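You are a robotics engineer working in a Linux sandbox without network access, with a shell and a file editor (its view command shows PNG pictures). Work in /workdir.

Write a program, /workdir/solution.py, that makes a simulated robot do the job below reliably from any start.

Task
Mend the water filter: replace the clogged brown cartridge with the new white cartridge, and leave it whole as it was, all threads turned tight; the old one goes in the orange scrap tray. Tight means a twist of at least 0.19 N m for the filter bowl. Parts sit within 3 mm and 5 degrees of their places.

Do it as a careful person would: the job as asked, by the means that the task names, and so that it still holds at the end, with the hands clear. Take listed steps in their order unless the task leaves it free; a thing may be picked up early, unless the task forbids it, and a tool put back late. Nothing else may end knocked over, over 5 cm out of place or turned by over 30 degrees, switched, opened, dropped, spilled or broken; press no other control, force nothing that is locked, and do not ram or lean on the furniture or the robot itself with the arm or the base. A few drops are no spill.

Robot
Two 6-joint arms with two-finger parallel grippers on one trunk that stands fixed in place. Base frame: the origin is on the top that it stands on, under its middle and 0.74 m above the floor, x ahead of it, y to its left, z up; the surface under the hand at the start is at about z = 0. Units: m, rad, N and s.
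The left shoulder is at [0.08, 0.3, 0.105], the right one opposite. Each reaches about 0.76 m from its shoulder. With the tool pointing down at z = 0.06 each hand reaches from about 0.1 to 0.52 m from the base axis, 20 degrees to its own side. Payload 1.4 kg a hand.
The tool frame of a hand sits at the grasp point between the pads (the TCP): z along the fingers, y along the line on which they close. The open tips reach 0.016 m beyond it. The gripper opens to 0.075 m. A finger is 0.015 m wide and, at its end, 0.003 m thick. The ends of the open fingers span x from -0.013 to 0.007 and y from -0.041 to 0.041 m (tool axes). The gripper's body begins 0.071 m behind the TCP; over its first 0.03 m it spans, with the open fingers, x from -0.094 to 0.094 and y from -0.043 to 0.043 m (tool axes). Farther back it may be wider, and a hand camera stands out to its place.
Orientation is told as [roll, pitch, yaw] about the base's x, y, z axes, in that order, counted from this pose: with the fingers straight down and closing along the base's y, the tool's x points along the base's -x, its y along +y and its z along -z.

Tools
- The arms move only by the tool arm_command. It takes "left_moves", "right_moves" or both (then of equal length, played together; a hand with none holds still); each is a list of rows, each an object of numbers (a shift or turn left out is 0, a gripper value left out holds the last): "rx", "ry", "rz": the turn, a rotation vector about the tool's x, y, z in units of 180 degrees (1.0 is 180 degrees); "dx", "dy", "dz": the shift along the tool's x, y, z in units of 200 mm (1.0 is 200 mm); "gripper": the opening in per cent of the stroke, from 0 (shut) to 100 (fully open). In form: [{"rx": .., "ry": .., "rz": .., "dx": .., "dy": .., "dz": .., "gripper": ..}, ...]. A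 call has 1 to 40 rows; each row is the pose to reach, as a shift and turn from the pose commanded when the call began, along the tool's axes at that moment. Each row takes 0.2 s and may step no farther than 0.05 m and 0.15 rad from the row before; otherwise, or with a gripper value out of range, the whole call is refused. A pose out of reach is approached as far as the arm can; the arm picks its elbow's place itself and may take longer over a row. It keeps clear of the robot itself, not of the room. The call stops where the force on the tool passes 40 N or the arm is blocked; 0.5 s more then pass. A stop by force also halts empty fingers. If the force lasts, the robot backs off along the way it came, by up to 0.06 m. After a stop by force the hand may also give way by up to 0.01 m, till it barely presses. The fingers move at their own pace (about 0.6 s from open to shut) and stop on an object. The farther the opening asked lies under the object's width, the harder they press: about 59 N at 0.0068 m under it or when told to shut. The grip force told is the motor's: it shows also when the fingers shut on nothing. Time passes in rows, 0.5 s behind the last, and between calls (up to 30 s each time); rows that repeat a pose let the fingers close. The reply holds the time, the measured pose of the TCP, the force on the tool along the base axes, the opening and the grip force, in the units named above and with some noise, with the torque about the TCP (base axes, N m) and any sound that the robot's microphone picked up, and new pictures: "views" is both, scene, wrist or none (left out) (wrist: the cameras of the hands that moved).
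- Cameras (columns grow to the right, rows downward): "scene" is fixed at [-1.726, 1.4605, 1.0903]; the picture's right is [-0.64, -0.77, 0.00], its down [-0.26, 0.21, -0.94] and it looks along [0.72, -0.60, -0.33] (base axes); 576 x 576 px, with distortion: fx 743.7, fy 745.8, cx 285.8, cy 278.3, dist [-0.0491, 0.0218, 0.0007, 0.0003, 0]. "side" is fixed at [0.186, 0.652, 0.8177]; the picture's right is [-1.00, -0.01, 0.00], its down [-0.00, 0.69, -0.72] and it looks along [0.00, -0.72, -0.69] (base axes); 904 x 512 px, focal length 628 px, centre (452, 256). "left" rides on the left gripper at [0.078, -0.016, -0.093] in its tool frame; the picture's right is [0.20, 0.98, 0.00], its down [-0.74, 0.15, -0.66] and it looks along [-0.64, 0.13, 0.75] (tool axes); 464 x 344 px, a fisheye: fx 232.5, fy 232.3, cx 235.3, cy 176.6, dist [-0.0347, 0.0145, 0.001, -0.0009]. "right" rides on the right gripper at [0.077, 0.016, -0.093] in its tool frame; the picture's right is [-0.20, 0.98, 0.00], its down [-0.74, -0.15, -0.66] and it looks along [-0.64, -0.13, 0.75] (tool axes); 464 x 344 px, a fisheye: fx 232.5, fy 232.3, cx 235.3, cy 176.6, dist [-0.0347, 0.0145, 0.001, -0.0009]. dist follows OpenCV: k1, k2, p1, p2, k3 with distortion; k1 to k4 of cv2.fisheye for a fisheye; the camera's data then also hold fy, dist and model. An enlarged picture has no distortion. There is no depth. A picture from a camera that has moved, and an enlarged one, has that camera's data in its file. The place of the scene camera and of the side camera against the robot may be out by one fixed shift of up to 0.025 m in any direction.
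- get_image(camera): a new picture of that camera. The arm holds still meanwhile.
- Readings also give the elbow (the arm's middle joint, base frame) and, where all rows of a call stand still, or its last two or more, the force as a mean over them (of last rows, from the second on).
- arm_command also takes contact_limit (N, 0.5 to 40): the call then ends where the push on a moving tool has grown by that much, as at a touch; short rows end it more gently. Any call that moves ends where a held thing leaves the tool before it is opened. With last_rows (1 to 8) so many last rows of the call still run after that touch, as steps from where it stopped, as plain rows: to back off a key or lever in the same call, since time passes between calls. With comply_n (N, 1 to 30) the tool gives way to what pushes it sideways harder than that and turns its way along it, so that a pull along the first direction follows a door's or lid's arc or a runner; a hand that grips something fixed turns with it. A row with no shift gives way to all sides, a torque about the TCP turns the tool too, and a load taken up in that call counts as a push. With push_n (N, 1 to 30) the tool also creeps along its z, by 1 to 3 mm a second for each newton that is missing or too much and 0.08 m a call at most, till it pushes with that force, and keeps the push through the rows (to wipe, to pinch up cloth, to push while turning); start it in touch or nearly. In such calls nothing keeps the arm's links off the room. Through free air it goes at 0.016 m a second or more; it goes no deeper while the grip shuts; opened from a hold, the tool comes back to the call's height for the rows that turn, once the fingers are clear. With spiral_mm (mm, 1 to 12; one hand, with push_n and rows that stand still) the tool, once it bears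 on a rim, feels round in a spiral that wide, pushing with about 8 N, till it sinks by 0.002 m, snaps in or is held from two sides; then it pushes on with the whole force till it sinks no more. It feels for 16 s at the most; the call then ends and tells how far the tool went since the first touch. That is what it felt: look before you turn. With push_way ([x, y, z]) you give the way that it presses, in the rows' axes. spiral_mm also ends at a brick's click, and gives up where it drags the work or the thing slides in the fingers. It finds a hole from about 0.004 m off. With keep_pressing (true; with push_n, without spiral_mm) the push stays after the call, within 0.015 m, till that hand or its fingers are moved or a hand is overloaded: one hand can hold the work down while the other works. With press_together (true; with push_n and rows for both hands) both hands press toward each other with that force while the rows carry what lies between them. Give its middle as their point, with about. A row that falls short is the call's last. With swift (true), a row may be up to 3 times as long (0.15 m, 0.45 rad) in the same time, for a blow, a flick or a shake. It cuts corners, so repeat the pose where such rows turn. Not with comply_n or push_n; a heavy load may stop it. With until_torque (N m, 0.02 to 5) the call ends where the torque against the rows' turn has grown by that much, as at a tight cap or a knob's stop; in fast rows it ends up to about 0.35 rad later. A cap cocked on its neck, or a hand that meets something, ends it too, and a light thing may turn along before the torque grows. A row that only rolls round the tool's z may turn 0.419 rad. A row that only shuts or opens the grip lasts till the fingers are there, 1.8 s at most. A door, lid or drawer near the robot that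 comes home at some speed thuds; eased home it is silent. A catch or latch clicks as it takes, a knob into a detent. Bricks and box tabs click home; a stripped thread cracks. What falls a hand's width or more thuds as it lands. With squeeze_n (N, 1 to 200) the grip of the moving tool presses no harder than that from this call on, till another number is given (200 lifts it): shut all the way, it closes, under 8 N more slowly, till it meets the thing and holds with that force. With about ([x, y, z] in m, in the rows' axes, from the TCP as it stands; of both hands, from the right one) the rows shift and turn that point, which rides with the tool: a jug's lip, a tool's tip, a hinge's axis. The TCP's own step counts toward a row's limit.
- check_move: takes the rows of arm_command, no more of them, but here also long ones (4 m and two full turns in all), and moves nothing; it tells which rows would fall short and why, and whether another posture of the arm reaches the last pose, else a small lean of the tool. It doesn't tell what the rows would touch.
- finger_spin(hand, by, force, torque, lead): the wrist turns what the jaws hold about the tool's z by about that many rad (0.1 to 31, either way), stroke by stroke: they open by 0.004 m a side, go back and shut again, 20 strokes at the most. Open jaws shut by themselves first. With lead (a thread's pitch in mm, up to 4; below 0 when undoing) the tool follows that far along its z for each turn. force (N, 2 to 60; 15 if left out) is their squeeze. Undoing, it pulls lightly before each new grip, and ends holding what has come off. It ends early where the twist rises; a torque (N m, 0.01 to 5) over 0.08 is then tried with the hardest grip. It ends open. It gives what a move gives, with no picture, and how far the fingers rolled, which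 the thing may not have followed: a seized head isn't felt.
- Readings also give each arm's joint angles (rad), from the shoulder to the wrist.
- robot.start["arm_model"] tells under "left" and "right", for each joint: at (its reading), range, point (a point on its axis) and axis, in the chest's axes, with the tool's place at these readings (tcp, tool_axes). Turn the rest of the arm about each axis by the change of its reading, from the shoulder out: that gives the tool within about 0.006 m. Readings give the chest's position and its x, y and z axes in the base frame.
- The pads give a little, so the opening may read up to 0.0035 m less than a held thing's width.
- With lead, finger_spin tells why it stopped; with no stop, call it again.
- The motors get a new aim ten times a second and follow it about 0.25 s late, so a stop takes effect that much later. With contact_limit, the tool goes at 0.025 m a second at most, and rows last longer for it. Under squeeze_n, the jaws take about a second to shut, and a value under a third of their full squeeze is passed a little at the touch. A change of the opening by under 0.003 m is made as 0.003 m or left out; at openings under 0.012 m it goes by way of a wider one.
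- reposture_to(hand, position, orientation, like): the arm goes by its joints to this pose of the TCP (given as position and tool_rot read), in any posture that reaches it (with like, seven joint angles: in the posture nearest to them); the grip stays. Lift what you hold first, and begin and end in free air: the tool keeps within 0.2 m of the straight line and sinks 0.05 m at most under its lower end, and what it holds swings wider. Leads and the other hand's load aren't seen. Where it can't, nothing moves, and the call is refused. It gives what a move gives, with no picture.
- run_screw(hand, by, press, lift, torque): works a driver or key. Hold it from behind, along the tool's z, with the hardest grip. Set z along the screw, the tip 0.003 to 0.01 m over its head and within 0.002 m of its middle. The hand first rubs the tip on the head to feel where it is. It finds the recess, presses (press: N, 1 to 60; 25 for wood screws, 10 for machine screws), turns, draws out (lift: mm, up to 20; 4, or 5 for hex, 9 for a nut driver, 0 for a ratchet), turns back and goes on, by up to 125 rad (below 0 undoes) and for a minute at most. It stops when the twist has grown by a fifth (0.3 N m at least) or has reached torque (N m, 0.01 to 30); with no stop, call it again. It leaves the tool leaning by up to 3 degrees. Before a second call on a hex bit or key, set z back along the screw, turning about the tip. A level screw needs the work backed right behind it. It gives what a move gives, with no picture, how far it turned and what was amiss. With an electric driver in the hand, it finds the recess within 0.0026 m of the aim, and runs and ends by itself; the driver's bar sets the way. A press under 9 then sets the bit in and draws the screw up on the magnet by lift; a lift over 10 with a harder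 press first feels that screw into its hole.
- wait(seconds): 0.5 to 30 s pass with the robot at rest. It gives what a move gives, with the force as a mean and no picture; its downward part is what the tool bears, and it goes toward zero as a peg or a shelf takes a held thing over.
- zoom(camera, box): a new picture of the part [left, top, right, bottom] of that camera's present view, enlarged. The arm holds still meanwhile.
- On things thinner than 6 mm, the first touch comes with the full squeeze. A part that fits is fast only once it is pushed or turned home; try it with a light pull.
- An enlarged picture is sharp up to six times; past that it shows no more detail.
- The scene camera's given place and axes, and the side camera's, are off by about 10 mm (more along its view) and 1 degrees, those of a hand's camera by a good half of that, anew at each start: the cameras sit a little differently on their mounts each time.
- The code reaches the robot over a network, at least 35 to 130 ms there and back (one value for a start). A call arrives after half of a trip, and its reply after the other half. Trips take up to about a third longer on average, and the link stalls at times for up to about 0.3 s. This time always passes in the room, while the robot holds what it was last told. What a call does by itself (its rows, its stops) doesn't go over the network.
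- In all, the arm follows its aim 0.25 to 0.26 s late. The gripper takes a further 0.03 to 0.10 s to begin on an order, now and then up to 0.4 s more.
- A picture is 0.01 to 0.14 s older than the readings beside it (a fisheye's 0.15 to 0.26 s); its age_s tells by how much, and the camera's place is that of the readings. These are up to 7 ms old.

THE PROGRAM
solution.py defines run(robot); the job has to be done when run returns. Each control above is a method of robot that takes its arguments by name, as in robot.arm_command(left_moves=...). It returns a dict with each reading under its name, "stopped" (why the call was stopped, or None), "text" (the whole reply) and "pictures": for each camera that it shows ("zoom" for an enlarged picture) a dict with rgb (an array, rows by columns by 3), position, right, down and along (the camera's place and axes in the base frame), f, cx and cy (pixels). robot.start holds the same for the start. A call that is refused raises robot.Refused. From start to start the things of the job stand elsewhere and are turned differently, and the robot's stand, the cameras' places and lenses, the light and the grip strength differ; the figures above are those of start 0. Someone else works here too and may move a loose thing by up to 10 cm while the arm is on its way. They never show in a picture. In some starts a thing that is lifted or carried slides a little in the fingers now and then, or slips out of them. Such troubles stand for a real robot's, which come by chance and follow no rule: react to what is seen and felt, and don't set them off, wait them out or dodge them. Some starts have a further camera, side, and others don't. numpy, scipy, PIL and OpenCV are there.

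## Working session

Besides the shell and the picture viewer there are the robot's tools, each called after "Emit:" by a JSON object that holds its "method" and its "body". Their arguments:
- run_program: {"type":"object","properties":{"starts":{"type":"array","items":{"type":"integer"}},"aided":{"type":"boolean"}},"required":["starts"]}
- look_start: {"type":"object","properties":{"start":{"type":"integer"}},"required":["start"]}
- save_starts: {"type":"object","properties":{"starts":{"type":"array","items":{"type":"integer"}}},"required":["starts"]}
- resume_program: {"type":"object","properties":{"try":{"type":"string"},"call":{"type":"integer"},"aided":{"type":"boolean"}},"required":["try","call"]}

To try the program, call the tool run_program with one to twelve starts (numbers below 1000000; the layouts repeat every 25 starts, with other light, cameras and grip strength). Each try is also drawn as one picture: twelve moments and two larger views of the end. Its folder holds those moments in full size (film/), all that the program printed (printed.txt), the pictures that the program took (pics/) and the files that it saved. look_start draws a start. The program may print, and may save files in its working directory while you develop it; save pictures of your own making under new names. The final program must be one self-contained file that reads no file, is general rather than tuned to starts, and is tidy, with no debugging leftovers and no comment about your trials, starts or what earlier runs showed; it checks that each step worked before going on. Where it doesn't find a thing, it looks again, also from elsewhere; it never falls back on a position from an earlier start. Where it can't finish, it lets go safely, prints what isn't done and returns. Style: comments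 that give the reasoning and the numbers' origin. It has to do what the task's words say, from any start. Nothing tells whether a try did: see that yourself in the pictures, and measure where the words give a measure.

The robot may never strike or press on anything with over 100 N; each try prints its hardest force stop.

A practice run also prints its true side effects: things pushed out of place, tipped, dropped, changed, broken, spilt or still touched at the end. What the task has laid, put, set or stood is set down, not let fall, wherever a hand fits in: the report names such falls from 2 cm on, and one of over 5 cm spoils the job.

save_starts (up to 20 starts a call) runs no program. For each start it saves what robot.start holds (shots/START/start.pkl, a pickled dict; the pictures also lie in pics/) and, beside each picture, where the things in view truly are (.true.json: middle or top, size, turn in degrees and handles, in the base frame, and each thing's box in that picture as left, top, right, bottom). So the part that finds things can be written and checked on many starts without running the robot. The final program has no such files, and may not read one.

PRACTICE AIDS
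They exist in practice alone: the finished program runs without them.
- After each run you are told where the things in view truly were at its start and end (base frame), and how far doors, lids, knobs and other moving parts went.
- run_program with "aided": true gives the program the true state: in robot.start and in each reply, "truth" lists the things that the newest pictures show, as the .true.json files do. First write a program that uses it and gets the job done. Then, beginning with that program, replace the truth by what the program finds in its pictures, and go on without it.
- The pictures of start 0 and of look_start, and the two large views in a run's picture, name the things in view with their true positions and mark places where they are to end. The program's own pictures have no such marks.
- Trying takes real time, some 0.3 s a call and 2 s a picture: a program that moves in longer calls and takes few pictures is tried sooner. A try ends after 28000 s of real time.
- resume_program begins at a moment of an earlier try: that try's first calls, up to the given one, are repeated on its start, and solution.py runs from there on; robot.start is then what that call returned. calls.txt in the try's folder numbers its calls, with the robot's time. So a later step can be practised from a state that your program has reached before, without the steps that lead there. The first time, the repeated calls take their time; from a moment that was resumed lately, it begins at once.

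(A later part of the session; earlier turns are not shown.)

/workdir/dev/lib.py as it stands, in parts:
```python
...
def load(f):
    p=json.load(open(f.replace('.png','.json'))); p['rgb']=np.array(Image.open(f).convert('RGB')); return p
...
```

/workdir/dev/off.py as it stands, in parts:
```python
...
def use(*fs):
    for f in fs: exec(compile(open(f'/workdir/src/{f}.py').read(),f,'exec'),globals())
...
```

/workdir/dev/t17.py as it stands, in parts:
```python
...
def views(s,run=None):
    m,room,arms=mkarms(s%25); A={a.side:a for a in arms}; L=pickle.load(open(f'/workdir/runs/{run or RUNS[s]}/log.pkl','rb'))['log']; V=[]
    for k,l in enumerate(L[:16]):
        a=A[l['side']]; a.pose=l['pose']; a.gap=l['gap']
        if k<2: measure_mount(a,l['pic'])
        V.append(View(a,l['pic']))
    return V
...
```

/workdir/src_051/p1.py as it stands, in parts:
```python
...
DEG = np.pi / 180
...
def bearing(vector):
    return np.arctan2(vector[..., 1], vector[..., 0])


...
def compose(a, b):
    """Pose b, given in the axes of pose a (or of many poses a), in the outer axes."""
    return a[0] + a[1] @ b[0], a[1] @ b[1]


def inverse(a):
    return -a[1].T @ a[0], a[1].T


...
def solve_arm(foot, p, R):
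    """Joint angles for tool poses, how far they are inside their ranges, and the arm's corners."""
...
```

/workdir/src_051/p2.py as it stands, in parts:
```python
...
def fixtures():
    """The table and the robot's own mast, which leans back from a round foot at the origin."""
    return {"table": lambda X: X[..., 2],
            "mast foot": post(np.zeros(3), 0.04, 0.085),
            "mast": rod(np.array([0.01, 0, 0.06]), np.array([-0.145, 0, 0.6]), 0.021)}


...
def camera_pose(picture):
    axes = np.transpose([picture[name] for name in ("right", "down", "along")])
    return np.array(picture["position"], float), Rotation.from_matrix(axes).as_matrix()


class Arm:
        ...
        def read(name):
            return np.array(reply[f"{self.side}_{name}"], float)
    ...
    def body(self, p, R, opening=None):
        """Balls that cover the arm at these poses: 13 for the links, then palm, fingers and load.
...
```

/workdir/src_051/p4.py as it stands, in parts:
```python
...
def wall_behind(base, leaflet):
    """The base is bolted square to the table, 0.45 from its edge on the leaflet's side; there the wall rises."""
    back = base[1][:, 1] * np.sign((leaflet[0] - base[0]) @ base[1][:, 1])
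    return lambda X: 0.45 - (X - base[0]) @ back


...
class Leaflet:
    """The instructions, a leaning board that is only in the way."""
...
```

```bash
cd /workdir; sed -n 378,478p runs/052_start251/dev.txt | sed 's/  */ /g' | grep -v "<- fit$" | sed 's/LOOK \(.\).*\(brow([^)]*)\).*/LOOK \1 \2/' | cut -c1-200; echo; sed -n 935,960p runs/052_start251/dev.txt | sed 's/  */ /g' | cut -c1-200
```

```text
 279 403.7 STEP ['bas', 'whi', 'bow', 'res+upp+car+str'] [None, 'bro+low']
 279 403.7 > pull_apart right
 281 410.9 . r n25 p [160.3 -27.1 351.2] aim-p [-0.4 -0.0 -0.0] [-0.2 0.1 -0.0] F [ 2.3 -0.2 1.7] T [30.0 -50.0 30.0] gap 54.1 Y-107/73
 282 410.9 LOOK r brow(145 -5 355 t91)
 283 412.1 . l n1 g100 200 p [319.9 450.1 330.5] aim-p [-0.1 -0.1 -0.5] [-0.1 -0.0 0.0] F [0.7 0.8 0.1] T [20.0 -10.0 -20.0] gap 74.9 Y-107/73
 285 417.8 . l n23 p [159.0 89.0 339.3] aim-p [-0.1 -0.2 1.0] [0.1 -0.2 -0.3] F [1.2 1.6 0.1] T [10.0 20.0 20.0] gap 74.9 Y-107/73
 286 417.8 LOOK l brow(145 -5 354 t91)
 286 417.8 fit 0.65 L0.44 at [157.7 9.3 342.2] moved [-1.4 -6.4 -10.4] lean [-0.6 -57.3] <- fit_widely
 286 417.8 fit 0.28 L0.44 at [158.6 25.8 347.9] moved [-18.6 10.1 -4.6] lean [0.0 -57.3] <- fit_widely
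 286 417.8 fit 0.69 L0.44 at [157.7 9.7 341.9] moved [-1.5 -23.9 -10.6] lean [-0.1 -57.2] <- fit_widely
 286 417.8 fit 0.63 L0.44 at [157.8 6.6 343.7] moved [-1.3 -9.0 -26.9] lean [-2.2 -57.3] <- fit_widely
 286 417.8 fit 0.64 L0.44 at [157.7 9.1 342.2] moved [16.6 -6.5 -10.3] lean [-0.7 -57.3] <- fit_widely
 286 417.8 fit 0.66 L0.44 at [157.7 9.2 342.2] moved [-1.4 11.6 -10.3] lean [-0.4 -57.3] <- fit_widely
 286 417.8 fit 0.67 L0.44 at [157.7 9.5 342.0] moved [-1.4 -6.2 7.5] lean [-0.3 -57.2] <- fit_widely
 286 417.8 fit 0.67 L0.26 at [158.6 -0.1 347.6] moved [-0.6 9.2 -4.6] lean [-0.4 -57.3] <- fit_widely
 286 417.8 fit 0.67 L0.26 at [158.6 -0.2 347.6] moved [-18.6 9.1 -4.5] lean [-0.4 -57.3] <- fit_widely
 286 417.8 fit 0.68 L0.26 at [158.5 0.4 347.3] moved [-0.7 -8.3 -4.8] lean [-0.5 -57.2] <- fit_widely
 286 417.8 fit 0.51 L0.26 at [159.7 -8.4 355.0] moved [0.5 1.0 -15.2] lean [-0.5 -57.1] <- fit_widely
 286 417.8 fit 0.67 L0.26 at [158.6 -0.1 347.6] moved [17.4 9.3 -4.6] lean [-0.4 -57.3] <- fit_widely
 286 417.8 fit 0.65 L0.26 at [158.6 -0.8 347.9] moved [-0.5 26.6 -4.2] lean [-0.3 -57.3] <- fit_widely
 286 417.8 fit 0.66 L0.26 at [158.6 0.1 347.5] moved [-0.6 9.5 13.3] lean [-0.4 -57.3] <- fit_widely
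 286 417.8 > close_in left brown cartridge 0.0750
 287 419.9 . l n3 p [158.2 82.8 330.8] aim-p [1.4 -0.2 0.4] [-0.0 -0.1 0.4] F [-0.2 2.6 -2.1] T [-10.0 -20.0 0.0] gap 74.9 Y-107/73
 288 419.9 LOOK l brow(145 -5 354 t91)
 288 419.9 fit 0.67 L0.44 at [159.3 9.7 340.2] moved [1.6 -0.1 -1.8] lean [-0.1 -57.2] <- follow
 289 421.5 . l n4 p [159.5 58.1 331.3] aim-p [1.3 -0.3 1.2] [-0.2 -0.8 0.4] F [ 0.9 1.7 -3.3] T [-20.0 30.0 -30.0] gap 74.9 Y-107/73
 290 421.5 LOOK l brow(145 -5 354 t91)
 290 421.5 fit 0.71 L0.43 at [159.1 9.8 340.6] moved [-0.2 0.1 0.4] lean [-0.1 -57.2] <- follow
 291 423.4 . l n5 p [159.7 28.6 334.6] aim-p [0.9 -0.6 5.4] [-0.8 -1.4 0.3] F [ 0.8 2.5 -2.1] T [100.0 120.0 -60.0] gap 74.9 Y-107/73
 292 423.4 LOOK l brow(145 -5 354 t91)
 292 423.4 fit 0.69 L0.42 at [157.8 13.4 343.6] moved [-1.3 3.7 3.1] lean [0.2 -57.2] <- follow
 293 424.7 . l n2 p [157.5 33.2 342.8] aim-p [-0.7 0.1 -1.7] [0.6 -0.1 -0.3] F [ 0.1 -0.2 -2.3] T [-70.0 10.0 50.0] gap 74.9 Y-107/73
 294 424.7 LOOK l brow(145 -5 354 t91)
 294 424.7 fit 0.69 L0.42 at [157.6 14.2 342.1] moved [-0.2 0.7 -1.5] lean [0.3 -57.2] <- follow
 295 426.0 . l n2 p [157.6 33.9 340.9] aim-p [-0.1 -0.0 -3.8] [0.7 -0.0 -0.1] F [ 0.6 -1.2 0.9] T [-70.0 0.0 20.0] gap 74.9 Y-107/73
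 296 426.0 LOOK l brow(145 -5 354 t91)
 296 426.0 fit 0.68 L0.43 at [158.1 14.0 341.4] moved [0.5 -0.2 -0.7] lean [0.4 -57.2] <- follow
 297 427.3 . l n2 p [158.8 33.1 338.5] aim-p [-0.7 -0.2 -2.8] [0.7 -0.2 0.0] F [-0.7 -1.1 1.1] T [-60.0 0.0 -10.0] gap 74.9 Y-107/73
 298 427.3 LOOK l brow(145 -5 354 t91)
 298 427.3 fit 0.68 L0.43 at [158.5 13.4 340.6] moved [0.4 -0.6 -0.8] lean [0.4 -57.2] <- follow
 299 428.9 . l n4 p [158.8 12.3 336.9] aim-p [1.1 -0.6 5.6] [-0.9 -1.3 0.3] F [ 0.7 1.9 -3.3] T [60.0 50.0 -30.0] gap 74.9 Y-107/73
 300 428.9 LOOK l brow(145 -5 354 t91)
 300 428.9 fit 0.74 L0.41 at [157.6 14.4 343.7] moved [-0.8 1.0 3.1] lean [0.5 -57.2] <- follow
 301 430.3 . l n2 p [158.8 13.8 345.5] aim-p [-2.6 0.4 2.2] [-0.2 0.1 -0.4] F [-0.5 -0.1 -1.3] T [60.0 10.0 20.0] gap 74.9 Y-107/73
 302 430.3 LOOK l brow(145 -5 354 t91)
 302 430.3 fit 0.73 L0.42 at [157.7 14.6 343.4] moved [0.0 0.2 -0.3] lean [0.5 -57.2] <- follow
 303 431.5 . l n2 p [157.1 14.7 344.6] aim-p [-0.7 -0.4 -3.2] [0.9 0.7 0.0] F [ 0.9 -0.4 2.6] T [-70.0 -50.0 0.0] gap 74.9 Y-107/73
 304 431.5 LOOK l brow(145 -5 354 t91)
 304 431.5 fit 0.71 L0.42 at [157.1 14.2 342.4] moved [-0.6 -0.4 -1.0] lean [0.5 -57.2] <- follow
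 305 432.8 . l n2 p [158.0 14.0 343.0] aim-p [0.1 -0.9 -2.2] [0.7 0.4 0.1] F [-0.8 0.3 1. ] T [-50.0 -40.0 10.0] gap 74.9 Y-107/73
 306 432.8 LOOK l brow(145 -5 354 t91)
 306 432.8 fit 0.70 L0.42 at [157.9 14.5 342.2] moved [0.9 0.3 -0.2] lean [0.5 -57.2] <- follow
 307 434.0 . l n2 p [157.9 13.7 341.5] aim-p [0.0 -0.4 -1.2] [0.6 0.3 -0.0] F [0.5 0.6 0.6] T [-20.0 -60.0 10.0] gap 74.9 Y-107/73
 308 434.0 LOOK l brow(145 -5 354 t91)
 308 434.0 fit 0.75 L0.42 at [157.5 14.4 342.4] moved [-0.4 -0.1 0.2] lean [0.5 -57.2] <- follow
 309 435.8 . l n1 g0 200 p [157.7 13.3 340.9] aim-p [0.2 -0.0 -0.6] [0.3 0.2 0.1] F [0. 1.3 0.9] T [-90.0 -40.0 0.0] gap 51.0 Y-107/73
 310 437.1 . r n1 g0 200 p [161.8 -27.2 349.8] aim-p [-1.9 0.1 1.4] [-0.0 0.1 0.2] F [-0.4 0.6 -0.4] T [-20.0 30.0 -20.0] gap 53.8 Y-107/73
 311 437.1 LOOK l brow(145 -5 353 t91)
 311 437.1 fit 0.75 L0.33 at [158.1 14.7 342.3] moved [0.5 0.3 -0.1] lean [0.3 -57.2] <- follow
 312 441.1 NOTE stopped in row 9 (right hand): the arm was blocked (upper arm on something outside); the commanded pose is now the measured one ['the right upper arm leant on something, up to 91 N', '
 312 441.1 . r n15 p [168.6 -25.9 339.7] aim-p [0.0 0.0 0.0] [0.0 0.0 0.0] F [-1.4 -0.6 -2.3] T [-50.0 60.0 -20.0] gap 53.8 Y-107/73
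 312 441.1 . l n15 p [159.4 27.1 342.0] aim-p [0.0 0.0 0.0] [0.0 0.0 0.0] F [-0.3 0.6 -0.8] T [10.0 -10.0 -30.0] gap 51.0 Y-107/73
 313 441.9 NOTE None ['hardest press of base, trunk or arm so far: 91 N']
 313 441.9 . r n1 p [168.7 -25.9 340.1] aim-p [-0.1 0.0 -0.4] [-0.1 0.2 0.0] F [-0.1 -0.2 0.1] T [20.0 -10.0 -30.0] gap 53.8 Y-107/73
 313 441.9 . l n1 p [159.4 27.0 341.9] aim-p [0.0 0.1 0.1] [-0.0 0.0 0.1] F [ 0.4 0.3 -0.2] T [-10.0 10.0 -20.0] gap 51.0 Y-107/73
 313 441.9 ! TROUBLE the brown cartridge didn't come away in the other hand
 313 441.9 > recover
 313 441.9 > withdraw left
 314 442.8 NOTE None ['hardest press of base, trunk or arm so far: 91 N']
 314 442.8 . l n1 p [159.4 27.0 341.9] aim-p [0.0 0.0 0.0] [0.0 -0.0 -0.1] F [ 0.6 0.7 -0.1] T [-40.0 10.0 0.0] gap 51.0 Y-107/73
 315 443.8 NOTE None ['heard: thud', 'hardest press of base, trunk or arm so far: 91 N']
 315 443.8 . l n1 g100 200 p [161.0 26.4 341.1] aim-p [-1.6 0.6 0.8] [-0.2 -0.2 -0.2] F [-0.5 0.8 -2.1] T [-20.0 0.0 40.0] gap 74.9 Y-107/73
 316 446.3 NOTE None ['hardest press of base, trunk or arm so far: 91 N']
 316 446.3 . l n8 p [156.9 87.7 332.7] aim-p [-1.5 0.7 0.3] [0.3 0.0 -0.8] F [-1.6 -3. -0.4] T [50.0 0.0 40.0] gap 74.9 Y-107/73
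 316 446.3 STEP ['bas', 'whi', 'bow', 'res+upp+car+str'] [None, 'bro+low']
 316 446.3 > pull_apart right
 318 451.6 NOTE None ['hardest press of base, trunk or arm so far: 91 N']
 318 451.6 . l n22 p [322.2 449.3 331.3] aim-p [-2.4 0.7 -1.3] [0.4 1.2 0.2] F [-1. -1.9 -3.7] T [-20.0 -50.0 30.0] gap 74.9 Y-107/73
 320 452.9 NOTE None ['hardest press of base, trunk or arm so far: 91 N']
 320 452.9 . r n2 p [158.7 -29.2 348.9] aim-p [0.9 0.1 0.3] [-0.3 0.0 -0.6] F [ 1.5 -0.6 -2.6] T [40.0 -20.0 40.0] gap 53.8 Y-107/73
 321 452.9 LOOK r brow(150 -53 16 t180)
 322 454.0 NOTE None ['hardest press of base, trunk or arm so far: 91 N']
 322 454.0 . l n1 g100 200 p [321.8 449.4 331.2] aim-p [-2.0 0.6 -1.2] [0.4 1.2 0.1] F [-0.8 -0.7 -3.1] T [-20.0 -110.0 -40.0] gap 74.9 Y-107/73
 324 459.5 NOTE None ['hardest press of base, trunk or arm so far: 91 N']
 324 459.5 . l n23 p [158.8 85.6 336.0] aim-p [-1.6 0.0 -1.3] [0.0 -0.8 -0.5] F [ 1.2 -0.6 2.2] T [-40.0 70.0 70.0] gap 74.9 Y-107/73
 325 459.5 LOOK l brow(150 -53 16 t180)
 325 459.5 fit 0.41 L0.43 at [156.3 13.9 335.5] moved [-1.3 1.2 -13.0] lean [-0.2 -57.2] <- fit_widely
 325 459.5 fit 0.42 L0.43 at [156.2 13.3 336.6] moved [-19.3 0.6 -11.9] lean [-0.1 -57.3] <- fit_widely
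 325 459.5 fit 0.45 L0.43 at [155.6 16.1 335.3] moved [-1.9 -14.6 -13.2] lean [0.5 -57.2] <- fit_widely
 325 459.5 fit 0.41 L0.43 at [156.3 13.2 335.9] moved [-1.2 0.5 -30.5] lean [-0.1 -57.2] <- fit_widely
 325 459.5 fit 0.41 L0.43 at [156.2 13.5 335.6] moved [16.7 0.8 -12.8] lean [-0.1 -57.2] <- fit_widely
 325 459.5 fit 0.40 L0.44 at [156.6 12.6 336.1] moved [-0.9 17.8 -12.4] lean [-0.6 -57.2] <- fit_widely
 325 459.5 fit 0.42 L0.43 at [155.7 14.9 335.0] moved [-1.8 2.2 4.5] lean [0.7 -57.2] <- fit_widely
 325 459.5 fit 0.86 L0.26 at [156.3 -16.6 338.9] moved [-1.3 -4.3 -9.7] lean [0.8 -57.1] <- fit_widely
 325 459.5 ! TROUBLE the brown cartridge has fallen off the mesh
 325 459.5 > recover
 325 459.5 > withdraw left

 569 779.7 fit 0.48 L0.48 at [523.4 -482.6 -5.1] moved [2.6 -2.4 0.3] lean [3.1 2.9] <- fit
 569 779.7 fit 0.40 L0.32 at [519.3 -478.1 42.1] moved [-2.3 -0.6 4.5] lean [3.6 1.9] <- fit
 569 779.7 < parting None
 569 779.7 > lower right 0.0428
 570 780.8 NOTE None ['hardest press of base, trunk or arm so far: 91 N']
 570 780.8 . r n1 p [520.9 -473.7 115.5] aim-p [1.1 0.4 1.9] [-0.1 -0.3 -0.1] F [ 3. -1.2 -0.7] T [-10.0 10.0 10.0] gap 67.1
 571 781.6 NOTE None ['hardest press of base, trunk or arm so far: 91 N']
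 571 781.6 . r n1 p [519.6 -473.3 113.6] aim-p [2.4 -0.0 1.3] [-0.1 -0.7 -0.1] F [ 3.8 -1.5 0.5] T [-20.0 50.0 10.0] gap 67.1
 572 782.4 NOTE None ['hardest press of base, trunk or arm so far: 91 N']
 572 782.4 . r n1 p [518.5 -473.0 110.1] aim-p [3.5 -0.3 2.3] [-0.3 -0.9 -0.1] F [ 4.3 -2.4 3.1] T [80.0 90.0 30.0] gap 67.1
 573 783.3 NOTE None ['hardest press of base, trunk or arm so far: 91 N']
 573 783.3 . r n1 p [520.1 -473.6 110.2] aim-p [1.9 0.3 -0.3] [-0.1 -0.4 -0.1] F [ 3.7 -1.3 4.4] T [100.0 100.0 80.0] gap 67.1
 574 784.1 NOTE None ['hardest press of base, trunk or arm so far: 91 N']
 574 784.1 . r n1 p [520.8 -474.1 109.4] aim-p [1.2 0.8 -2.0] [0.1 0.1 -0.1] F [ 1.9 -1.1 6.8] T [110.0 110.0 70.0] gap 67.1
 575 785.0 NOTE None ['hardest press of base, trunk or arm so far: 91 N']
 575 785.0 . r n1 p [521.1 -473.9 109.0] aim-p [0.9 0.6 -4.1] [0.1 0.2 -0.1] F [ 1.2 -1.4 8. ] T [140.0 120.0 50.0] gap 67.1
 575 785.0 < lower 0.0078
 575 785.0 ! TROUBLE the bowl didn't come up
 575 785.0 > recover
 575 785.0 > withdraw right
 576 785.9 NOTE None ['hardest press of base, trunk or arm so far: 91 N']
 576 785.9 . r n1 p [521.3 -474.1 109.9] aim-p [-0.2 0.2 -0.9] [0.1 0.1 0.1] F [-1.4 0.7 0.7] T [40.0 20.0 10.0] gap 67.1
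 577 786.9 NOTE None ['hardest press of base, trunk or arm so far: 91 N']
 577 786.9 . r n1 g100 200 p [521.2 -474.4 110.1] aim-p [-0.1 0.5 -1.1] [0.1 0.1 0.1] F [ 0.3 0.3 -1.3] T [10.0 0.0 0.0] gap 74.9
 578 789.4 NOTE None ['hardest press of base, trunk or arm so far: 91 N']
 578 789.4 . r n9 p [470.5 -452.6 153.1] aim-p [-3.6 3.1 -0.1] [0.7 0.5 0.3] F [ 4.3 -2. 1.8] T [-60.0 -50.0 -10.0] gap 74.9
```

```bash
cd /workdir; grep -l "leant\|hardest press" runs/*/dev.txt runs/*/printed.txt 2>/dev/null; grep -h -m1 "leant" runs/*/dev.txt | cut -c1-420; cat src/p2.py; sed -n 108,170p src/p1.py
```

```text
runs/029_start26/dev.txt
runs/052_start251/dev.txt
 289  396.2   NOTE stopped in row 10 (right hand): the arm was blocked (upper arm on something outside); the commanded pose is now the measured one ['the right upper arm leant on something, up to 99 N', 'hardest press of base, trunk or arm so far: 98 N', 'stopped in row 10 (right hand): the arm was blocked (upper arm on something outside); the commanded pose is now the measured one']
 312  441.1   NOTE stopped in row 9 (right hand): the arm was blocked (upper arm on something outside); the commanded pose is now the measured one ['the right upper arm leant on something, up to 91 N', 'hardest press of base, trunk or arm so far: 91 N', 'stopped in row 9 (right hand): the arm was blocked (upper arm on something outside); the commanded pose is now the measured one']


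# --------------------------------------------------------------- obstacles
# An obstacle is a function that gives each point's distance from it.

def post(centre, radius, top):
    def distance(X):
        out, over = norm(X[..., :2] - centre[:2], axis=-1) - radius, X[..., 2] - top
        return np.hypot(np.maximum(out, 0), np.maximum(over, 0)) + np.minimum(np.maximum(out, over), 0)
    return distance


def convex(pose, faces):
    """A body bounded by faces (normal, offset) in its own axes."""
    normals = np.array([n for n, _ in faces], float)
    offsets = np.array([d for _, d in faces])
    return lambda X: ((X - pose[0]) @ pose[1] @ normals.T - offsets).max(-1)


def block(pose, half_x, half_y, top):
    def distance(X):
        local = (X - pose[0]) @ pose[1]
        beyond = np.concatenate([abs(local[..., :2]), local[..., 2:]], -1) - [half_x, half_y, top]
        return norm(np.maximum(beyond, 0), axis=-1) + np.minimum(beyond.max(-1), 0)
    return distance


def rod(a, b, radius):
    def distance(X):
        along = ((X - a) * (b - a)).sum(-1) / ((b - a)**2).sum(-1)
        return norm(X - a - np.clip(along, 0, 1)[..., None] * (b - a), axis=-1) - radius
    return distance


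def balls(centres, radii):
    return lambda X: (cdist(X.reshape(-1, 3), centres) - radii).min(-1).reshape(X.shape[:-1])


def fixtures():
    """The table and the robot's own mast, which leans back from a round foot at the origin."""
    return {"table": lambda X: X[..., 2],
            "mast foot": post(np.zeros(3), 0.04, 0.085),
            "mast": rod(np.array([0.01, 0, 0.06]), np.array([-0.145, 0, 0.6]), 0.021)}


# The hand as balls (x, y, z, radius) in tool axes, sized from pictures of it and from
# the robot's description. A finger's y counts from its inner face.
FINGER_BALLS = np.array([[1, 2, 10, 7], [-6, 4, -8, 12], [-22, 6, -24, 12], [0, 10, -32, 14],
                         [-42, 12, -46, 17], [-2, 15, -55, 18], [-70, 12, -66, 15]]) / 1000
PALM_BALLS = np.array([[x, y, -89, 18] for x in (-78, -44, -10) for y in (-32, 0, 32)]
                      + [[-44, 0, -125, 36], [30, 0, -100, 12], [55, 0, -100, 12]]) / 1000
CAMERA_BALL = np.array([0.087, 0.018, -0.11, 0.02])  # on the right hand; mirrored on the left


# -------------------------------------------------------------------- arms

FULL_OPENING = 0.075
OUT_OF_REACH = "out of reach"  # the robot's words for a row that fell short
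DRAG = np.array([0.13, 0.16, 0.13, 0.5, 0.45, 0.5]) * DEG  # two thirds of the lag that friction gives each joint
LEVER = np.array([0.3, 0.3, 0.3, 0.24, 0.17, 0.12])  # about how far the hand moves per radian of each joint


def camera_pose(picture):
    axes = np.transpose([picture[name] for name in ("right", "down", "along")])
    return np.array(picture["position"], float), Rotation.from_matrix(axes).as_matrix()


class Arm:
    """One arm: its readings, its shape, and moves that check their own outcome."""

    def __init__(self, robot, side, room):
        self.robot, self.side, self.room = robot, side, room
        self.mirror = np.array([1, 1 if side == "right" else -1, 1])
        self.foot = np.array(robot.start["arm_model"][side]["point"][0]) * [1, 1, 0]
        self.base = block((self.foot, LEVEL), 0.032, 0.105, 0.056)  # as check_move has it
        self.other = None
        self.held = None  # the pile in the fingers, with its pose in tool axes
        self.hold = self.stance = None  # how it was taken, and how it seemed to lean as it stood
        self.way_out = None  # where to draw back to while the hand is at work on something
        self.rest = self.look_pose(-30, 0, 0.3)  # with the elbow over the foot, out of the other hand's way
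        self.failed = []  # joint angles at which something went wrong
        self.table_tint = None
        self.note(robot.start)
        # The camera's pose in tool axes, as the robot gives it and as measured.
        self.given_camera = self.camera = compose(inverse(self.pose), camera_pose(robot.start["pictures"][side]))
        self.aim = self.pose  # the commanded pose; the soft joints rest a few mm off it

    def note(self, reply):
        def read(name):
            return np.array(reply[f"{self.side}_{name}"], float)
        self.pose = read("position"), Rotation.from_euler("xyz", read("tool_rot")).as_matrix() @ DOWN
        self.force, self.torque, self.gap = read("ft_force"), read("torque"), float(read("finger_gap"))

    def misses(self, pile):
        """Whether the fingers have shut too far to be holding a pile."""
        return self.gap < 2 * pile.reach - 0.012

    def shed(self, part):
        """Notes that this part, the lowest of the load, is gone."""
        self.held = Pile(self.held.parts[1:], raised(self.held.pose, part.height))
        self.hold = Hold(self.hold.height - part.height, self.hold.tilt)

    def underside(self):
        """The pose, in tool axes, of the side on which the load is set down: the one that faces from the palm."""
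        return self.held.pose if self.held.pose[1][2, 2] < 0 else compose(self.held.pose, UPSIDE_DOWN)

    def slide(self):
        """How far the load has slid down since it was taken."""
        p, R = self.underside()
        return (PINCH - p) @ R[:, 2] - self.hold.height

    def azimuth(self, point):
        return bearing(point - self.foot)

    def body(self, p, R, opening=None):
        """Balls that cover the arm at these poses: 13 for the links, then palm, fingers and load.

        With an opening, the hand is taken to be empty and that far open.
        """
        _, room, (shoulder, elbow, knuckle, wrist, back) = solve_arm(self.foot, p, R)
        links = [shoulder + (elbow - shoulder) * t for t in np.linspace(0, 1, 6)]
        links += [elbow + (knuckle - elbow) * t for t in np.linspace(0.2, 1, 5)] + [wrist, wrist - 0.06 * back]
        radii = [0.05] + [0.035] * 4 + [0.045] + [0.03] * 4 + [0.04, 0.036, 0.036]
        finger = FINGER_BALLS + [0, (opening or self.gap) / 2, 0, 0]
        hand = np.vstack([PALM_BALLS, CAMERA_BALL * [*self.mirror, 1], finger, finger * [1, -1, 1, 1]]
                         + ([self.held.balls()] if self.held and not opening else []))
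        centres = p[..., None, :] + hand[:, :3] @ np.swapaxes(R, -1, -2)
        return np.concatenate([np.stack(links, -2), centres], -2), np.r_[radii, hand[:, 3]], room

    def clearance(self, p, R, target=None, opening=None):
        """Least distance from anything at each pose; the end of a joint's range counts as near.

        With a target, the poses are those of some later work on it: the hand may meet
        it, the fingers may come near the table, and the other arm will be at rest.
        """
        centres, radii, room = self.body(p, R, opening)
        hand, fingers = 13, 14 + len(PALM_BALLS)
        other = self.other.body(*self.other.rest, FULL_OPENING) if target else self.other.body(*self.other.pose)
        other[1][5] = 0.09  # the robot's own guard keeps this far from an elbow
        obstacles = {**self.room, "arm": balls(*other[:2]), "its base": self.other.base}
        least = 0.15 * (room - 0.03)
        for key, distance in obstacles.items():
            part = slice(1, hand if key is target else fingers if target and key == "table" else None)
            least = np.minimum(least, (distance(centres[..., part, :]) - radii[part]).min(-1))
        for own in (self.base, rod(centres[..., :1, :], centres[..., 5:6, :], 0.036)):
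            least = np.minimum(least, (own(centres[..., hand:, :]) - radii[hand:]).min(-1))
        return least

    def look_pose(self, inward, roll, reach=0.26):
        """A pose high over everything: the leaflet is 0.265 m tall, and z = 0.33 needs this much tilt."""
        azimuth, roll = np.array([inward, roll]) * self.mirror[1] * DEG
        return self.foot + reach * heading(azimuth) + 0.33 * UP, leaning(azimuth, 52 * DEG) @ yawed(roll)

    def rows(self, poses, gripper=None):
        rows, last = [], np.zeros(3)
        for pose in poses:
            shift, turn = compose(inverse(self.aim), pose)
            turn = rotvec(turn)
            # Past half a turn the vector has to go on growing, or the wrist would go back the other way.
            long_way = turn * (1 - 2 * np.pi / (norm(turn) + 1e-9))
            last = min(turn, long_way, key=lambda v: norm(v - last) + 1e-6 * norm(v))
            row = dict(zip(("dx", "dy", "dz", "rx", "ry", "rz"), np.r_[shift / 0.2, last / np.pi].tolist()))
            rows.append(row if gripper is None else dict(row, gripper=gripper))
        return rows

    def play(self, poses, gripper=None, **options):
        return play({self: poses}, gripper, **options)

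    def reaches(self, poses):
        """Asks the robot, whose guard knows its shape better. The first rows may lead out of a tight spot."""
        picks = np.unique(np.linspace(min(2, len(poses) - 1), len(poses) - 1, 40).astype(int))
        reply = self.robot.check_move(**{self.side + "_moves": self.rows([poses[k] for k in picks])})
        return "every row is in reach" in reply["text"]

    def line(self, pose, step=0.02, start=None):
        start = start or self.aim
        size = max(norm(pose[0] - start[0]), 0.2 * norm(rotvec(pose[1] @ start[1].T)))
        return between(start, pose, max(1, int(np.ceil(size / step))))

    def joints(self, pose):
        return solve_arm(self.foot, *pose)[0]

    def nudge(self, pose, step=0.01):
        """A short move in free air that allows for friction, so that the reading ends on pose.

        Any lag beyond friction's comes from a load or from a stop. Counting the aim anew leaves it in place.
        """
        now, goal = self.joints(self.pose), self.joints(pose)
        lag = np.clip(self.joints(self.aim) - now, -1.5 * DRAG, 1.5 * DRAG)
        self.aim = tool_at(self.foot, now + lag)
        lead = np.clip(lag + 3 * (goal - now), np.minimum(lag, -DRAG), np.maximum(lag, DRAG))
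        aim = tool_at(self.foot, goal + lead)
        return self.play(self.line(aim, step) + [aim])

    def glide(self, pose, step=0.01):
        """Like nudge, where a stop means that something is in the way."""
        stopped = self.nudge(pose, step)
        if stopped:
            raise Trouble(f"the {self.side} hand was stopped: {stopped}")

    def back_out(self):
        """Draws back from the work, as far as the joints allow."""
        way_out, self.way_out = self.way_out, None
        stopped = self.nudge(way_out)
        if stopped and stopped != OUT_OF_REACH:
            raise Trouble(f"the {self.side} hand was stopped as it drew back: {stopped}")

    def grip(self, opening, squeeze=200):
        self.play([self.aim], float(np.clip(opening / FULL_OPENING, 0, 1) * 100), squeeze_n=squeeze)

    def lean(self, R):
        """How far the load leans with the tool at these orientations."""
        return np.arccos(abs(R[..., 2, :] @ self.held.pose[1][:, 2]).clip(0, 1)) if self.held else 0

    def route(self, goal, margin, steepest, seed):
        """Poses from here to goal, along a roadmap of straight moves of the joints that favours open space."""
        rng, count = np.random.default_rng(seed), 500 * (seed + 1)
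        ends = np.array([self.joints(self.aim), self.joints(goal)])
        azimuth = rng.uniform(ends[:, 0].min() - 0.5, ends[:, 0].max() + 0.5, count)
        p = self.foot + rng.uniform(0.14, 0.38, (count, 1)) * heading(azimuth) + rng.uniform(0.1, 0.38, (count, 1)) * UP
        yaw = azimuth + rng.normal(0, 0.8, count)
        if steepest < 30 * DEG:
            R = yawed(yaw - bearing(goal[1][:, 1]) + np.pi / 2) @ goal[1]
        else:
            R = leaning(yaw, rng.uniform(0, 90 * DEG, count)) @ yawed(rng.normal(0, 0.6, count))
        free = (self.clearance(p, R) > 0.025) & (self.lean(R) < steepest)
        spread = solve_arm(self.foot, p, R)[0][free][:60 * (seed + 1)]
        near = np.repeat(ends, 80, 0) + rng.normal(size=(160, 6)) * rng.uniform(0.05, 0.3, (160, 1))

        def clearance(q):
            p, R = tool_at(self.foot, q)
            return np.where(self.lean(R) < steepest, self.clearance(p, R), -1)

        def toll(clear):
            return 1 + (np.maximum(0.05 - clear, 0) / 0.012)**2

        near = near[np.argsort(-clearance(near).reshape(2, 80))[:, :12] + [[0], [80]]].reshape(-1, 6)
        nodes = np.vstack([ends, near, spread])
        least = min(margin, clearance(ends).min() - 0.002)
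        length = norm((nodes[:, None] - nodes) * LEVER, axis=-1) + 1e-6
        cost, checked = length + 0.03, set()  # what a move costs at least, until it has been checked
        while True:
            total, previous = dijkstra(np.where(np.isfinite(cost), cost, 0), indices=1, return_predecessors=True)
            if not np.isfinite(total[0]):
                return None
            chain = [0]
            while chain[-1] != 1:
                chain.append(previous[chain[-1]])
            unchecked = [move for move in zip(chain, chain[1:]) if move not in checked]
            if not unchecked:
                break
            for i, j in unchecked:
                clear = clearance(np.linspace(nodes[i], nodes[j], int(length[i, j] / 0.015) + 2))
                cost[i, j] = cost[j, i] = (0.03 + length[i, j] * toll(clear).mean()) if clear.min() > least else np.inf
                checked |= {(i, j), (j, i)}
        q = np.vstack([np.linspace(nodes[i], nodes[j], int(length[i, j] / 0.004) + 2)[1:]
                       for i, j in zip(chain, chain[1:])])
        poses = [self.aim]
        for pose in zip(*tool_at(self.foot, q)):
            if len(self.line(pose, 0.022, poses[-1])) > 1:
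                poses.append(pose)
        return poses[1:] + self.line(goal, 0.022, poses[-1])

    def travel(self, goal):
        """Takes a way that leaves room for the readings' error and keeps a load level, if there is one."""
        level = max(self.lean(self.aim[1]), self.lean(goal[1])) + 15 * DEG if self.held else np.pi
        steep = level if self.held and CARBON in self.held.parts else np.pi  # it stands loose on its mesh
        for seed, (margin, steepest) in enumerate([(0.024, level), (0.012, level), (0.012, steep), (0.012, steep)]):
            poses = self.route(goal, margin, steepest, seed)
            if poses and self.reaches(poses):
                stopped = self.play(poses + [goal])
                if stopped:
                    raise Trouble(f"the {self.side} arm was stopped on its way: {stopped}")
                return
        self.failed.append(self.joints(goal))
        raise Blocked(f"the {self.side} arm finds no clear way")


def play(moves, gripper=None, **options):
    """Plays lists of poses on one or both arms. Returns why the robot stopped or fell short, or None."""
    count, robot = max(len(poses) for poses in moves.values()), next(iter(moves)).robot
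    for first in range(0, count, 40):
        picks = range(first, min(first + 40, count))
        parts = {arm: [poses[min(k, len(poses) - 1)] for k in picks] for arm, poses in moves.items()}
        reply = robot.arm_command(**{arm.side + "_moves": arm.rows(poses, gripper) for arm, poses in parts.items()},
                                  **options)
        stopped = reply["stopped"] or (OUT_OF_REACH if OUT_OF_REACH in reply["text"] else None)
        for arm, poses in parts.items():
            arm.note(reply)
            arm.other.note(reply)
            arm.aim = arm.pose if stopped else poses[-1]
        if stopped:
            return stopped
    return None


def rise(arm):
    """Poses from the start up to looking height, before anything is known of the table.

    The hand tilts late, unless its reach asks for it sooner, and its camera keeps over one
    spot. So it sweeps little space that it didn't fill at the start.
    """
    p, R = arm.aim
    azimuth, camera = arm.azimuth(p), CAMERA_BALL[:3] * [1, 0, 1]
    poses, spot = [arm.aim], p + R @ camera
    for z in np.linspace(p[2], 0.33, 16)[1:]:
        tilts = np.linspace(np.interp(z, [0.17, 0.33], [0, 50]), 60, 40) * DEG
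        turned = rot(-np.outer(tilts, heading(azimuth + np.pi / 2))) @ R
        places = (spot - turned @ camera) * [1, 1, 0] + z * UP
        k = np.argmax(solve_arm(arm.foot, places, turned)[1] > 0.06)
        poses += arm.line((places[k], turned[k]), 0.025, poses[-1])
    return poses[1:]


def bent(poses, by):
    """The same path, shifted little by little until it ends that much aside."""
    return [shifted(pose, by * share) for pose, share in zip(poses, np.linspace(0, 1, len(poses)))]


def circle(radius, z, n=12):
    return radius * heading(np.arange(n) * 2 * np.pi / n) + z * UP


def between(a, b, n):
    """n poses in even steps from a to b, without a itself."""
    turn = rotvec(b[1] @ a[1].T)
    return [(a[0] + (b[0] - a[0]) * k / n, rot(turn * k / n) @ a[1]) for k in range(1, n + 1)]


# -------------------------------------------------------------- kinematics
# Lengths and joint ranges are those of robot.start["arm_model"].

UPPER_ARM, FOREARM, ELBOW_KINK = 0.264, 0.2522, 0.2403
SHOULDER_OUT, SHOULDER_UP, WRIST_LINK = 0.02, 0.105, 0.074
WRIST = np.array([-0.044, 0.0, -0.167])  # where the last two axes cross, in tool axes
JOINT_LOW = np.array([-2.58, -1.53, 0.04, -1.53, -1.53, -2.05])
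JOINT_HIGH = np.array([2.58, 2.05, 3.05, 1.53, 1.53, 2.05])


def solve_arm(foot, p, R):
    """Joint angles for tool poses, how far they are inside their ranges, and the arm's corners."""
    wrist = p + R @ WRIST
    azimuth = bearing(wrist - foot)
    out, across = heading(azimuth), heading(azimuth + np.pi / 2)
    x, z = R[..., 0], R[..., 2]
    pitch = np.arctan2((z * out).sum(-1), z[..., 2]) % (2 * np.pi)
    side = np.arcsin(np.clip((z * across).sum(-1), -1, 1))
    link = np.sin(pitch)[..., None] * out + np.cos(pitch)[..., None] * UP
    back = np.cross(across, link)
    roll = np.arctan2((np.cross(back, x) * z).sum(-1), (back * x).sum(-1))
    shoulder, knuckle = foot + SHOULDER_OUT * out + SHOULDER_UP * UP, wrist - WRIST_LINK * link
    span = knuckle - shoulder
    length = norm(span, axis=-1)
    bend = np.arccos(np.clip((length**2 - UPPER_ARM**2 - FOREARM**2) / (2 * UPPER_ARM * FOREARM), -1, 1))
    lift = np.arctan2((span * out).sum(-1), span[..., 2]) - np.arctan2(
        FOREARM * np.sin(bend), UPPER_ARM + FOREARM * np.cos(bend))
    q = np.stack([azimuth, lift, bend + ELBOW_KINK, pitch - lift - bend - ELBOW_KINK, side, roll], -1)
    # A stretched elbow or a wrist over the foot's axis needs wide swings for small steps.
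    room = np.minimum.reduce([np.minimum(q - JOINT_LOW, JOINT_HIGH - q).min(-1), 5 * (0.515 - length),
                              10 * (((wrist - foot) * out).sum(-1) - 0.05)])
    elbow = shoulder + UPPER_ARM * (np.sin(lift)[..., None] * out + np.cos(lift)[..., None] * UP)
    return q, room, (shoulder, elbow, knuckle, wrist, back)


def tool_at(foot, q):
    """The tool's poses at these joint angles."""
    azimuth, lift, bend, wrist_pitch, side, roll = np.moveaxis(q, -1, 0)[..., None]
    out, across = heading(azimuth[..., 0]), heading(azimuth[..., 0] + np.pi / 2)
    upper, fore, link = (np.sin(angle) * out + np.cos(angle) * UP
                         for angle in (lift, lift + bend - ELBOW_KINK, lift + bend + wrist_pitch))
    wrist = foot + SHOULDER_OUT * out + SHOULDER_UP * UP + UPPER_ARM * upper + FOREARM * fore + WRIST_LINK * link
    z, back = np.cos(side) * link + np.sin(side) * across, np.cross(across, link)
    x = np.cos(roll) * back + np.sin(roll) * np.cross(z, back)
    R = np.stack([x, np.cross(z, x), z], -1)
    return wrist - R @ WRIST, R
```

```bash
cd /workdir; cat > dev/q20.py <<'E'
import sys
exec(open('/workdir/dev/off.py').read()); use('p1','p2','p3','p4','p5','p6','p7','p8')
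st=pickle.load(open('runs/052_start251/state_279.pkl','rb'))
print('leaflet',st['leaflet'][0],bearing(st['leaflet'][1][:,0])/DEG,'base',st['piles'][0]['pose'][0],bearing(st['piles'][0]['pose'][1][:,0])/DEG)
L=Leaflet(); L.pose=st['leaflet']; wall=wall_behind(st['piles'][0]['pose'],L.pose)
foot=np.array(st['start']['arm_model']['right']['point'][0])*[1,1,0]; print(foot)
V=pickle.load(open('runs/052_start251/views.pkl','rb')); r=[r for r in V if r['n']==282][0]
tool=compose(camera_pose(r['pic']),inverse(r['given'])); print(tool)
way=-tool[1][:,2]
for d in (0,.01,.02,.03,.06):
    p=tool[0]+d*way*[1,1,0]; q,room,(sh,el,kn,wr,back)=solve_arm(foot,p,tool[1])
    line=np.linspace(sh,el,12)
    print(d,'q',(q/DEG).round(0),'room %.2f'%room,'elbow',el,'wall %.3f'%wall(el),'leaf',L.body()(line).min().round(3),'mast',fixtures()['mast'](line).min().round(3))
E
python3 dev/q20.py; ls runs/052_start251/film runs/052_start251 | head -50; grep -n "" runs/052_start251/calls.txt | sed -n 310,314p
```

```text
runs/052_start251:
calls.txt
dev.txt
film
film.png
pics
printed.txt
solution.py
state_156.pkl
state_185.pkl
state_213.pkl
state_235.pkl
state_263.pkl
state_279.pkl
state_316.pkl
state_368.pkl
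state_392.pkl
state_41.pkl
state_438.pkl
state_442.pkl
state_454.pkl
state_469.pkl
state_487.pkl
state_511.pkl
state_535.pkl
state_553.pkl
state_578.pkl
state_606.pkl
state_641.pkl
views.pkl

runs/052_start251/film:
00_0s.png
01_45s.png
02_88s.png
03_135s.png
04_194s.png
05_270s.png
06_335s.png
07_469s.png
08_652s.png
09_812s.png
10_949s.png
11_1063s.png
310:310 437.1 s arm_command
311:311 437.3 s get_image
312:312 441.1 s arm_command
313:313 441.9 s arm_command
314:314 442.8 s arm_commandTraceback (most recent call last):
  File "/workdir/dev/q20.py", line 2, in <module>
    exec(open('/workdir/dev/off.py').read()); use('p1','p2','p3','p4','p5','p6','p7','p8')
                                              ~~~^^^^^^^^^^^^^^^^^^^^^^^^^^^^^^^^^^^^^^^^^
  File "<string>", line 3, in use
  File "p8", line 4
    def rest(self, arm):
IndentationError: unexpected indent
```

View /workdir/runs/052_start251/film.png

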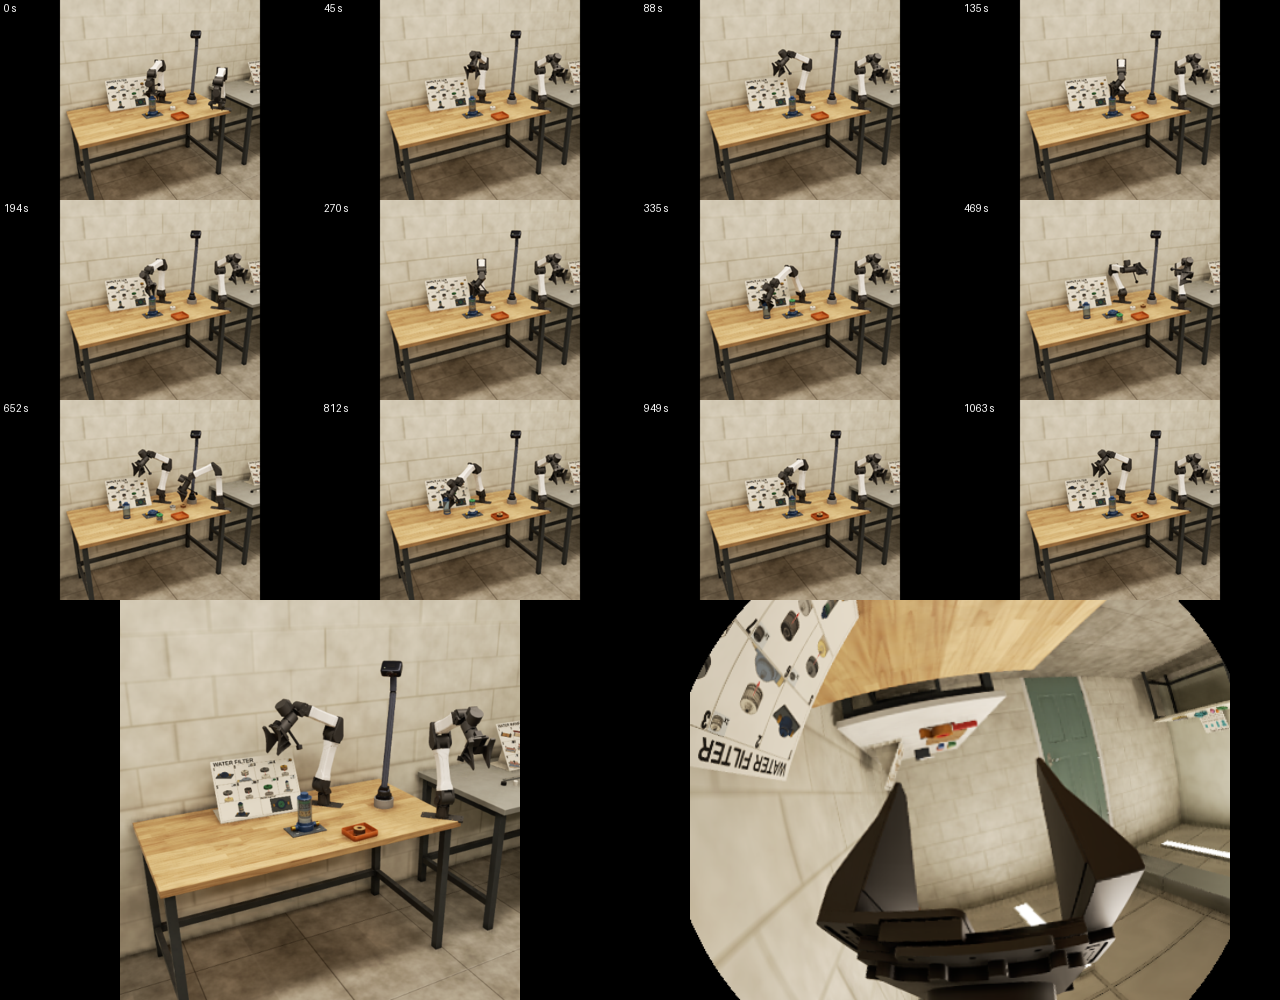

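```bash
cd /workdir; sed -i "s/,'p7','p8')/)/" dev/q20.py; python3 dev/q20.py; python3 - <<'E'
import json,glob
for s in (1,2):
  for f in glob.glob(f'/workdir/shots/{s}/pics/*scene*.true.json'):
    for t in json.load(open(f))['things']:
        if 'leaf' in t['name']: print(s,t)
E
```

```text
leaflet [ 0.2374 -0.6044  0.    ] 132.03216405331418 base [ 0.4039 -0.2799  0.    ] -42.96225818983402
[ 0.06 -0.3  -0.  ]
(array([ 0.1589, -0.0284,  0.3511]), array([[ 0.0021, -1.    , -0.006 ],
       [ 0.1762, -0.0055,  0.9843],
       [-0.9843, -0.0031,  0.1762]]))
0 q [ 45. -48. 137. -13.  45.  10.] room 0.66 elbow [-0.0639 -0.4234  0.2831] wall 0.026 leaf 0.111 mast 0.274
0.01 q [ 42. -49. 137. -13.  47.  11.] room 0.65 elbow [-0.074  -0.4202  0.2773] wall 0.022 leaf 0.12 mast 0.275
0.02 q [ 39. -51. 138. -13.  51.  12.] room 0.64 elbow [-0.0844 -0.4152  0.2717] wall 0.018 leaf 0.119 mast 0.276
0.03 q [ 35. -52. 138. -14.  54.  14.] room 0.59 elbow [-0.0948 -0.4083  0.2664] wall 0.016 leaf 0.117 mast 0.277
0.06 q [ 22. -56. 141. -21.  66.  24.] room 0.37 elbow [-0.1237 -0.3741  0.2537] wall 0.022 leaf 0.113 mast 0.282
1 {'name': 'filter leaflet', 'centre': [0.243, -0.589, 0.133], 'size': [0.42, 0.193, 0.265], 'yaw': 131.0, 'tilt': 0, 'foot_top_z': [0.0, 0.265], 'box': [98, 185, 250, 305]}
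2 {'name': 'filter leaflet', 'centre': [0.307, -0.521, 0.133], 'size': [0.42, 0.193, 0.265], 'yaw': 154.0, 'tilt': 0, 'foot_top_z': [0.0, 0.265], 'box': [-14, 180, 201, 417]}
```

View /workdir/runs/052_start251/film/07_469s.png

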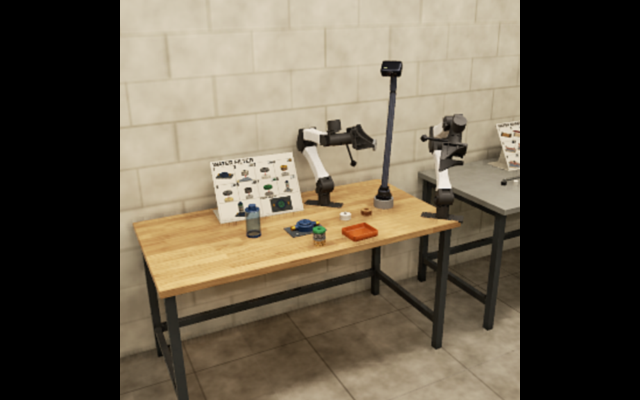

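```bash
cd /workdir; cat dev/all.sh; cat $(grep -o "dev/[a-z0-9_]*\.py" dev/all.sh | head -1)
```

```text
cd /workdir; ./b.sh p1.py p2.py p3.py p4.py p5.py p6.py p7.py p8.py; a=${1:-0}; (python3 dev/m1.py $(seq $a $((a+12))) > /tmp/a.txt 2>&1 &  python3 dev/m1.py $(seq $((a+13)) $((a+24))) > /tmp/b.txt 2>&1; wait); cat /tmp/a.txt /tmp/b.txt | sed 's/ take//g; s/aside//g' | cut -c1-320
# logic test: perfect robot, stubbed perception
exec(open('/workdir/dev/off.py').read()); exec(compile(open('/workdir/solution.py').read(),'solution.py','exec'))
import traceback
say=mm=lambda *a:0
class V:
    def __init__(s,arm): s.arm=arm; s.tool=arm.pose; s.screens=[]; s.eye=arm.pose[0]
    def fit(s,shape,pose,*a): return Sight(pose,0.9,0.3)
    fit_widely=fit
class J(Job):
    def look(s,arm,at=None): return V(arm)
    def survey(s):
        T=truth(s.n); play({a:rise(a) for a in s.arms})
        for k,th in (('filter',s.filter),('white',s.piles[1]),('tray',s.tray),('leaflet',s.leaflet)): s.place(th,(T[k][0],yawed(T[k][1])))
        s.room['wall']=wall_behind(s.filter.pose,s.leaflet.pose)
        G=GRID[::4,::4].reshape(-1,3); w=np.min([G[:,0]+.06,.59-G[:,0],.54-abs(G[:,1])],0)
        if s.n%25 in(1,2): w=np.min([G[:,0]+.06,(.344-G[:,0]*.82-G[:,1]*.72),G[:,1]+.56],0)
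        for a in s.arms: w=np.minimum(w,a.base(G)-.005)
        for k,b in s.room.items():
            if k!='table': w=np.minimum(w,b(G+.003*UP)-.012)
        s.places=G+w[:,None]*UP
        if s.n>=25:
            g=np.random.default_rng(s.n)
            for th in (s.filter,s.piles[1],s.tray,s.leaflet): s.place(th,shifted(th.pose,g.normal(0,.008,3)*[1,1,0]))
            th=(s.piles[1],s.tray)[g.integers(2)]; p0=th.pose
            for _ in range(200):
                p=shifted(p0,heading(np.array(g.uniform(0,6.3)))*g.uniform(.03,.1))
                if min([b(p[0]+.005*UP) for k,b in s.room.items() if k is not th and k!='table']+[a.base(p[0]) for a in s.arms])>th.reach+.03 and p[0][0]>0: s.place(th,p); s.log.append('moved %s(%.2f,%.2f)'%(th.name[:5],*p[0][:2])); break
        for a in s.arms: s.rest(a)
    def clasp(s,arm,width,squeeze): s.robot.W[arm.side]=width; Job.clasp(s,arm,width,squeeze)
    def parting(s,view,pile,parts,seen,whole): return parts
    def take(s,pile,parts,arm,hold,yaw):
        s.want=parts[0]; s.log.append('%s take %s t%d'%(arm.side[0],parts[0].name[:5],round(hold.tilt/DEG))); Job.take(s,pile,parts,arm,hold,yaw)
    def set_aside(s,arm): Job.set_aside(s,arm); s.log.append('aside(%.2f,%.2f)'%tuple(s.piles[-1].pose[0][:2]))
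    def lower(s,arm,depth): d=depth-.02 if depth>.04 else .015; arm.play(arm.line(shifted(arm.aim,-d*UP))); return d
    def lifts(s,arm,seen): return s.filter.loose>=THREAD
    def press(s,arm,way): pass
    def tighten(s):
        for k,(arm,seen,angle) in enumerate(s.strokes(-1)):
            s.turn(arm,seen,angle,.06)
            if k==2: break
        s.log.append('%s tight %d'%(arm.side[0],angle/DEG)); s.withdraw(arm)
class M(Mock):
    W={}
    def arm_command(s,**kw):
        Mock.arm_command(s,**kw)
        for k in s.G: s.G[k]=max(s.G[k],s.W.get(k,0)) if s.G[k]<.01 else s.G[k]
        return s.reply()
for n in map(int,sys.argv[1:]):
    m=M(n%25); j=J(m); j.n=n; j.log=[]; t0=time.time()
    try:
        j.survey()
        for _ in range(25):
            if j.step(): break
        for a in j.arms: j.rest(a)
        print(n,'OK' if j.filter.parts==MENDED else 'BAD',round(m.t),m.calls,round(time.time()-t0),'; '.join(j.log),flush=True)
    except Trouble as e: print(n,'TROUBLE',e,'; '.join(j.log),[f.name for f in traceback.extract_tb(e.__traceback__)][2:],flush=True)
```

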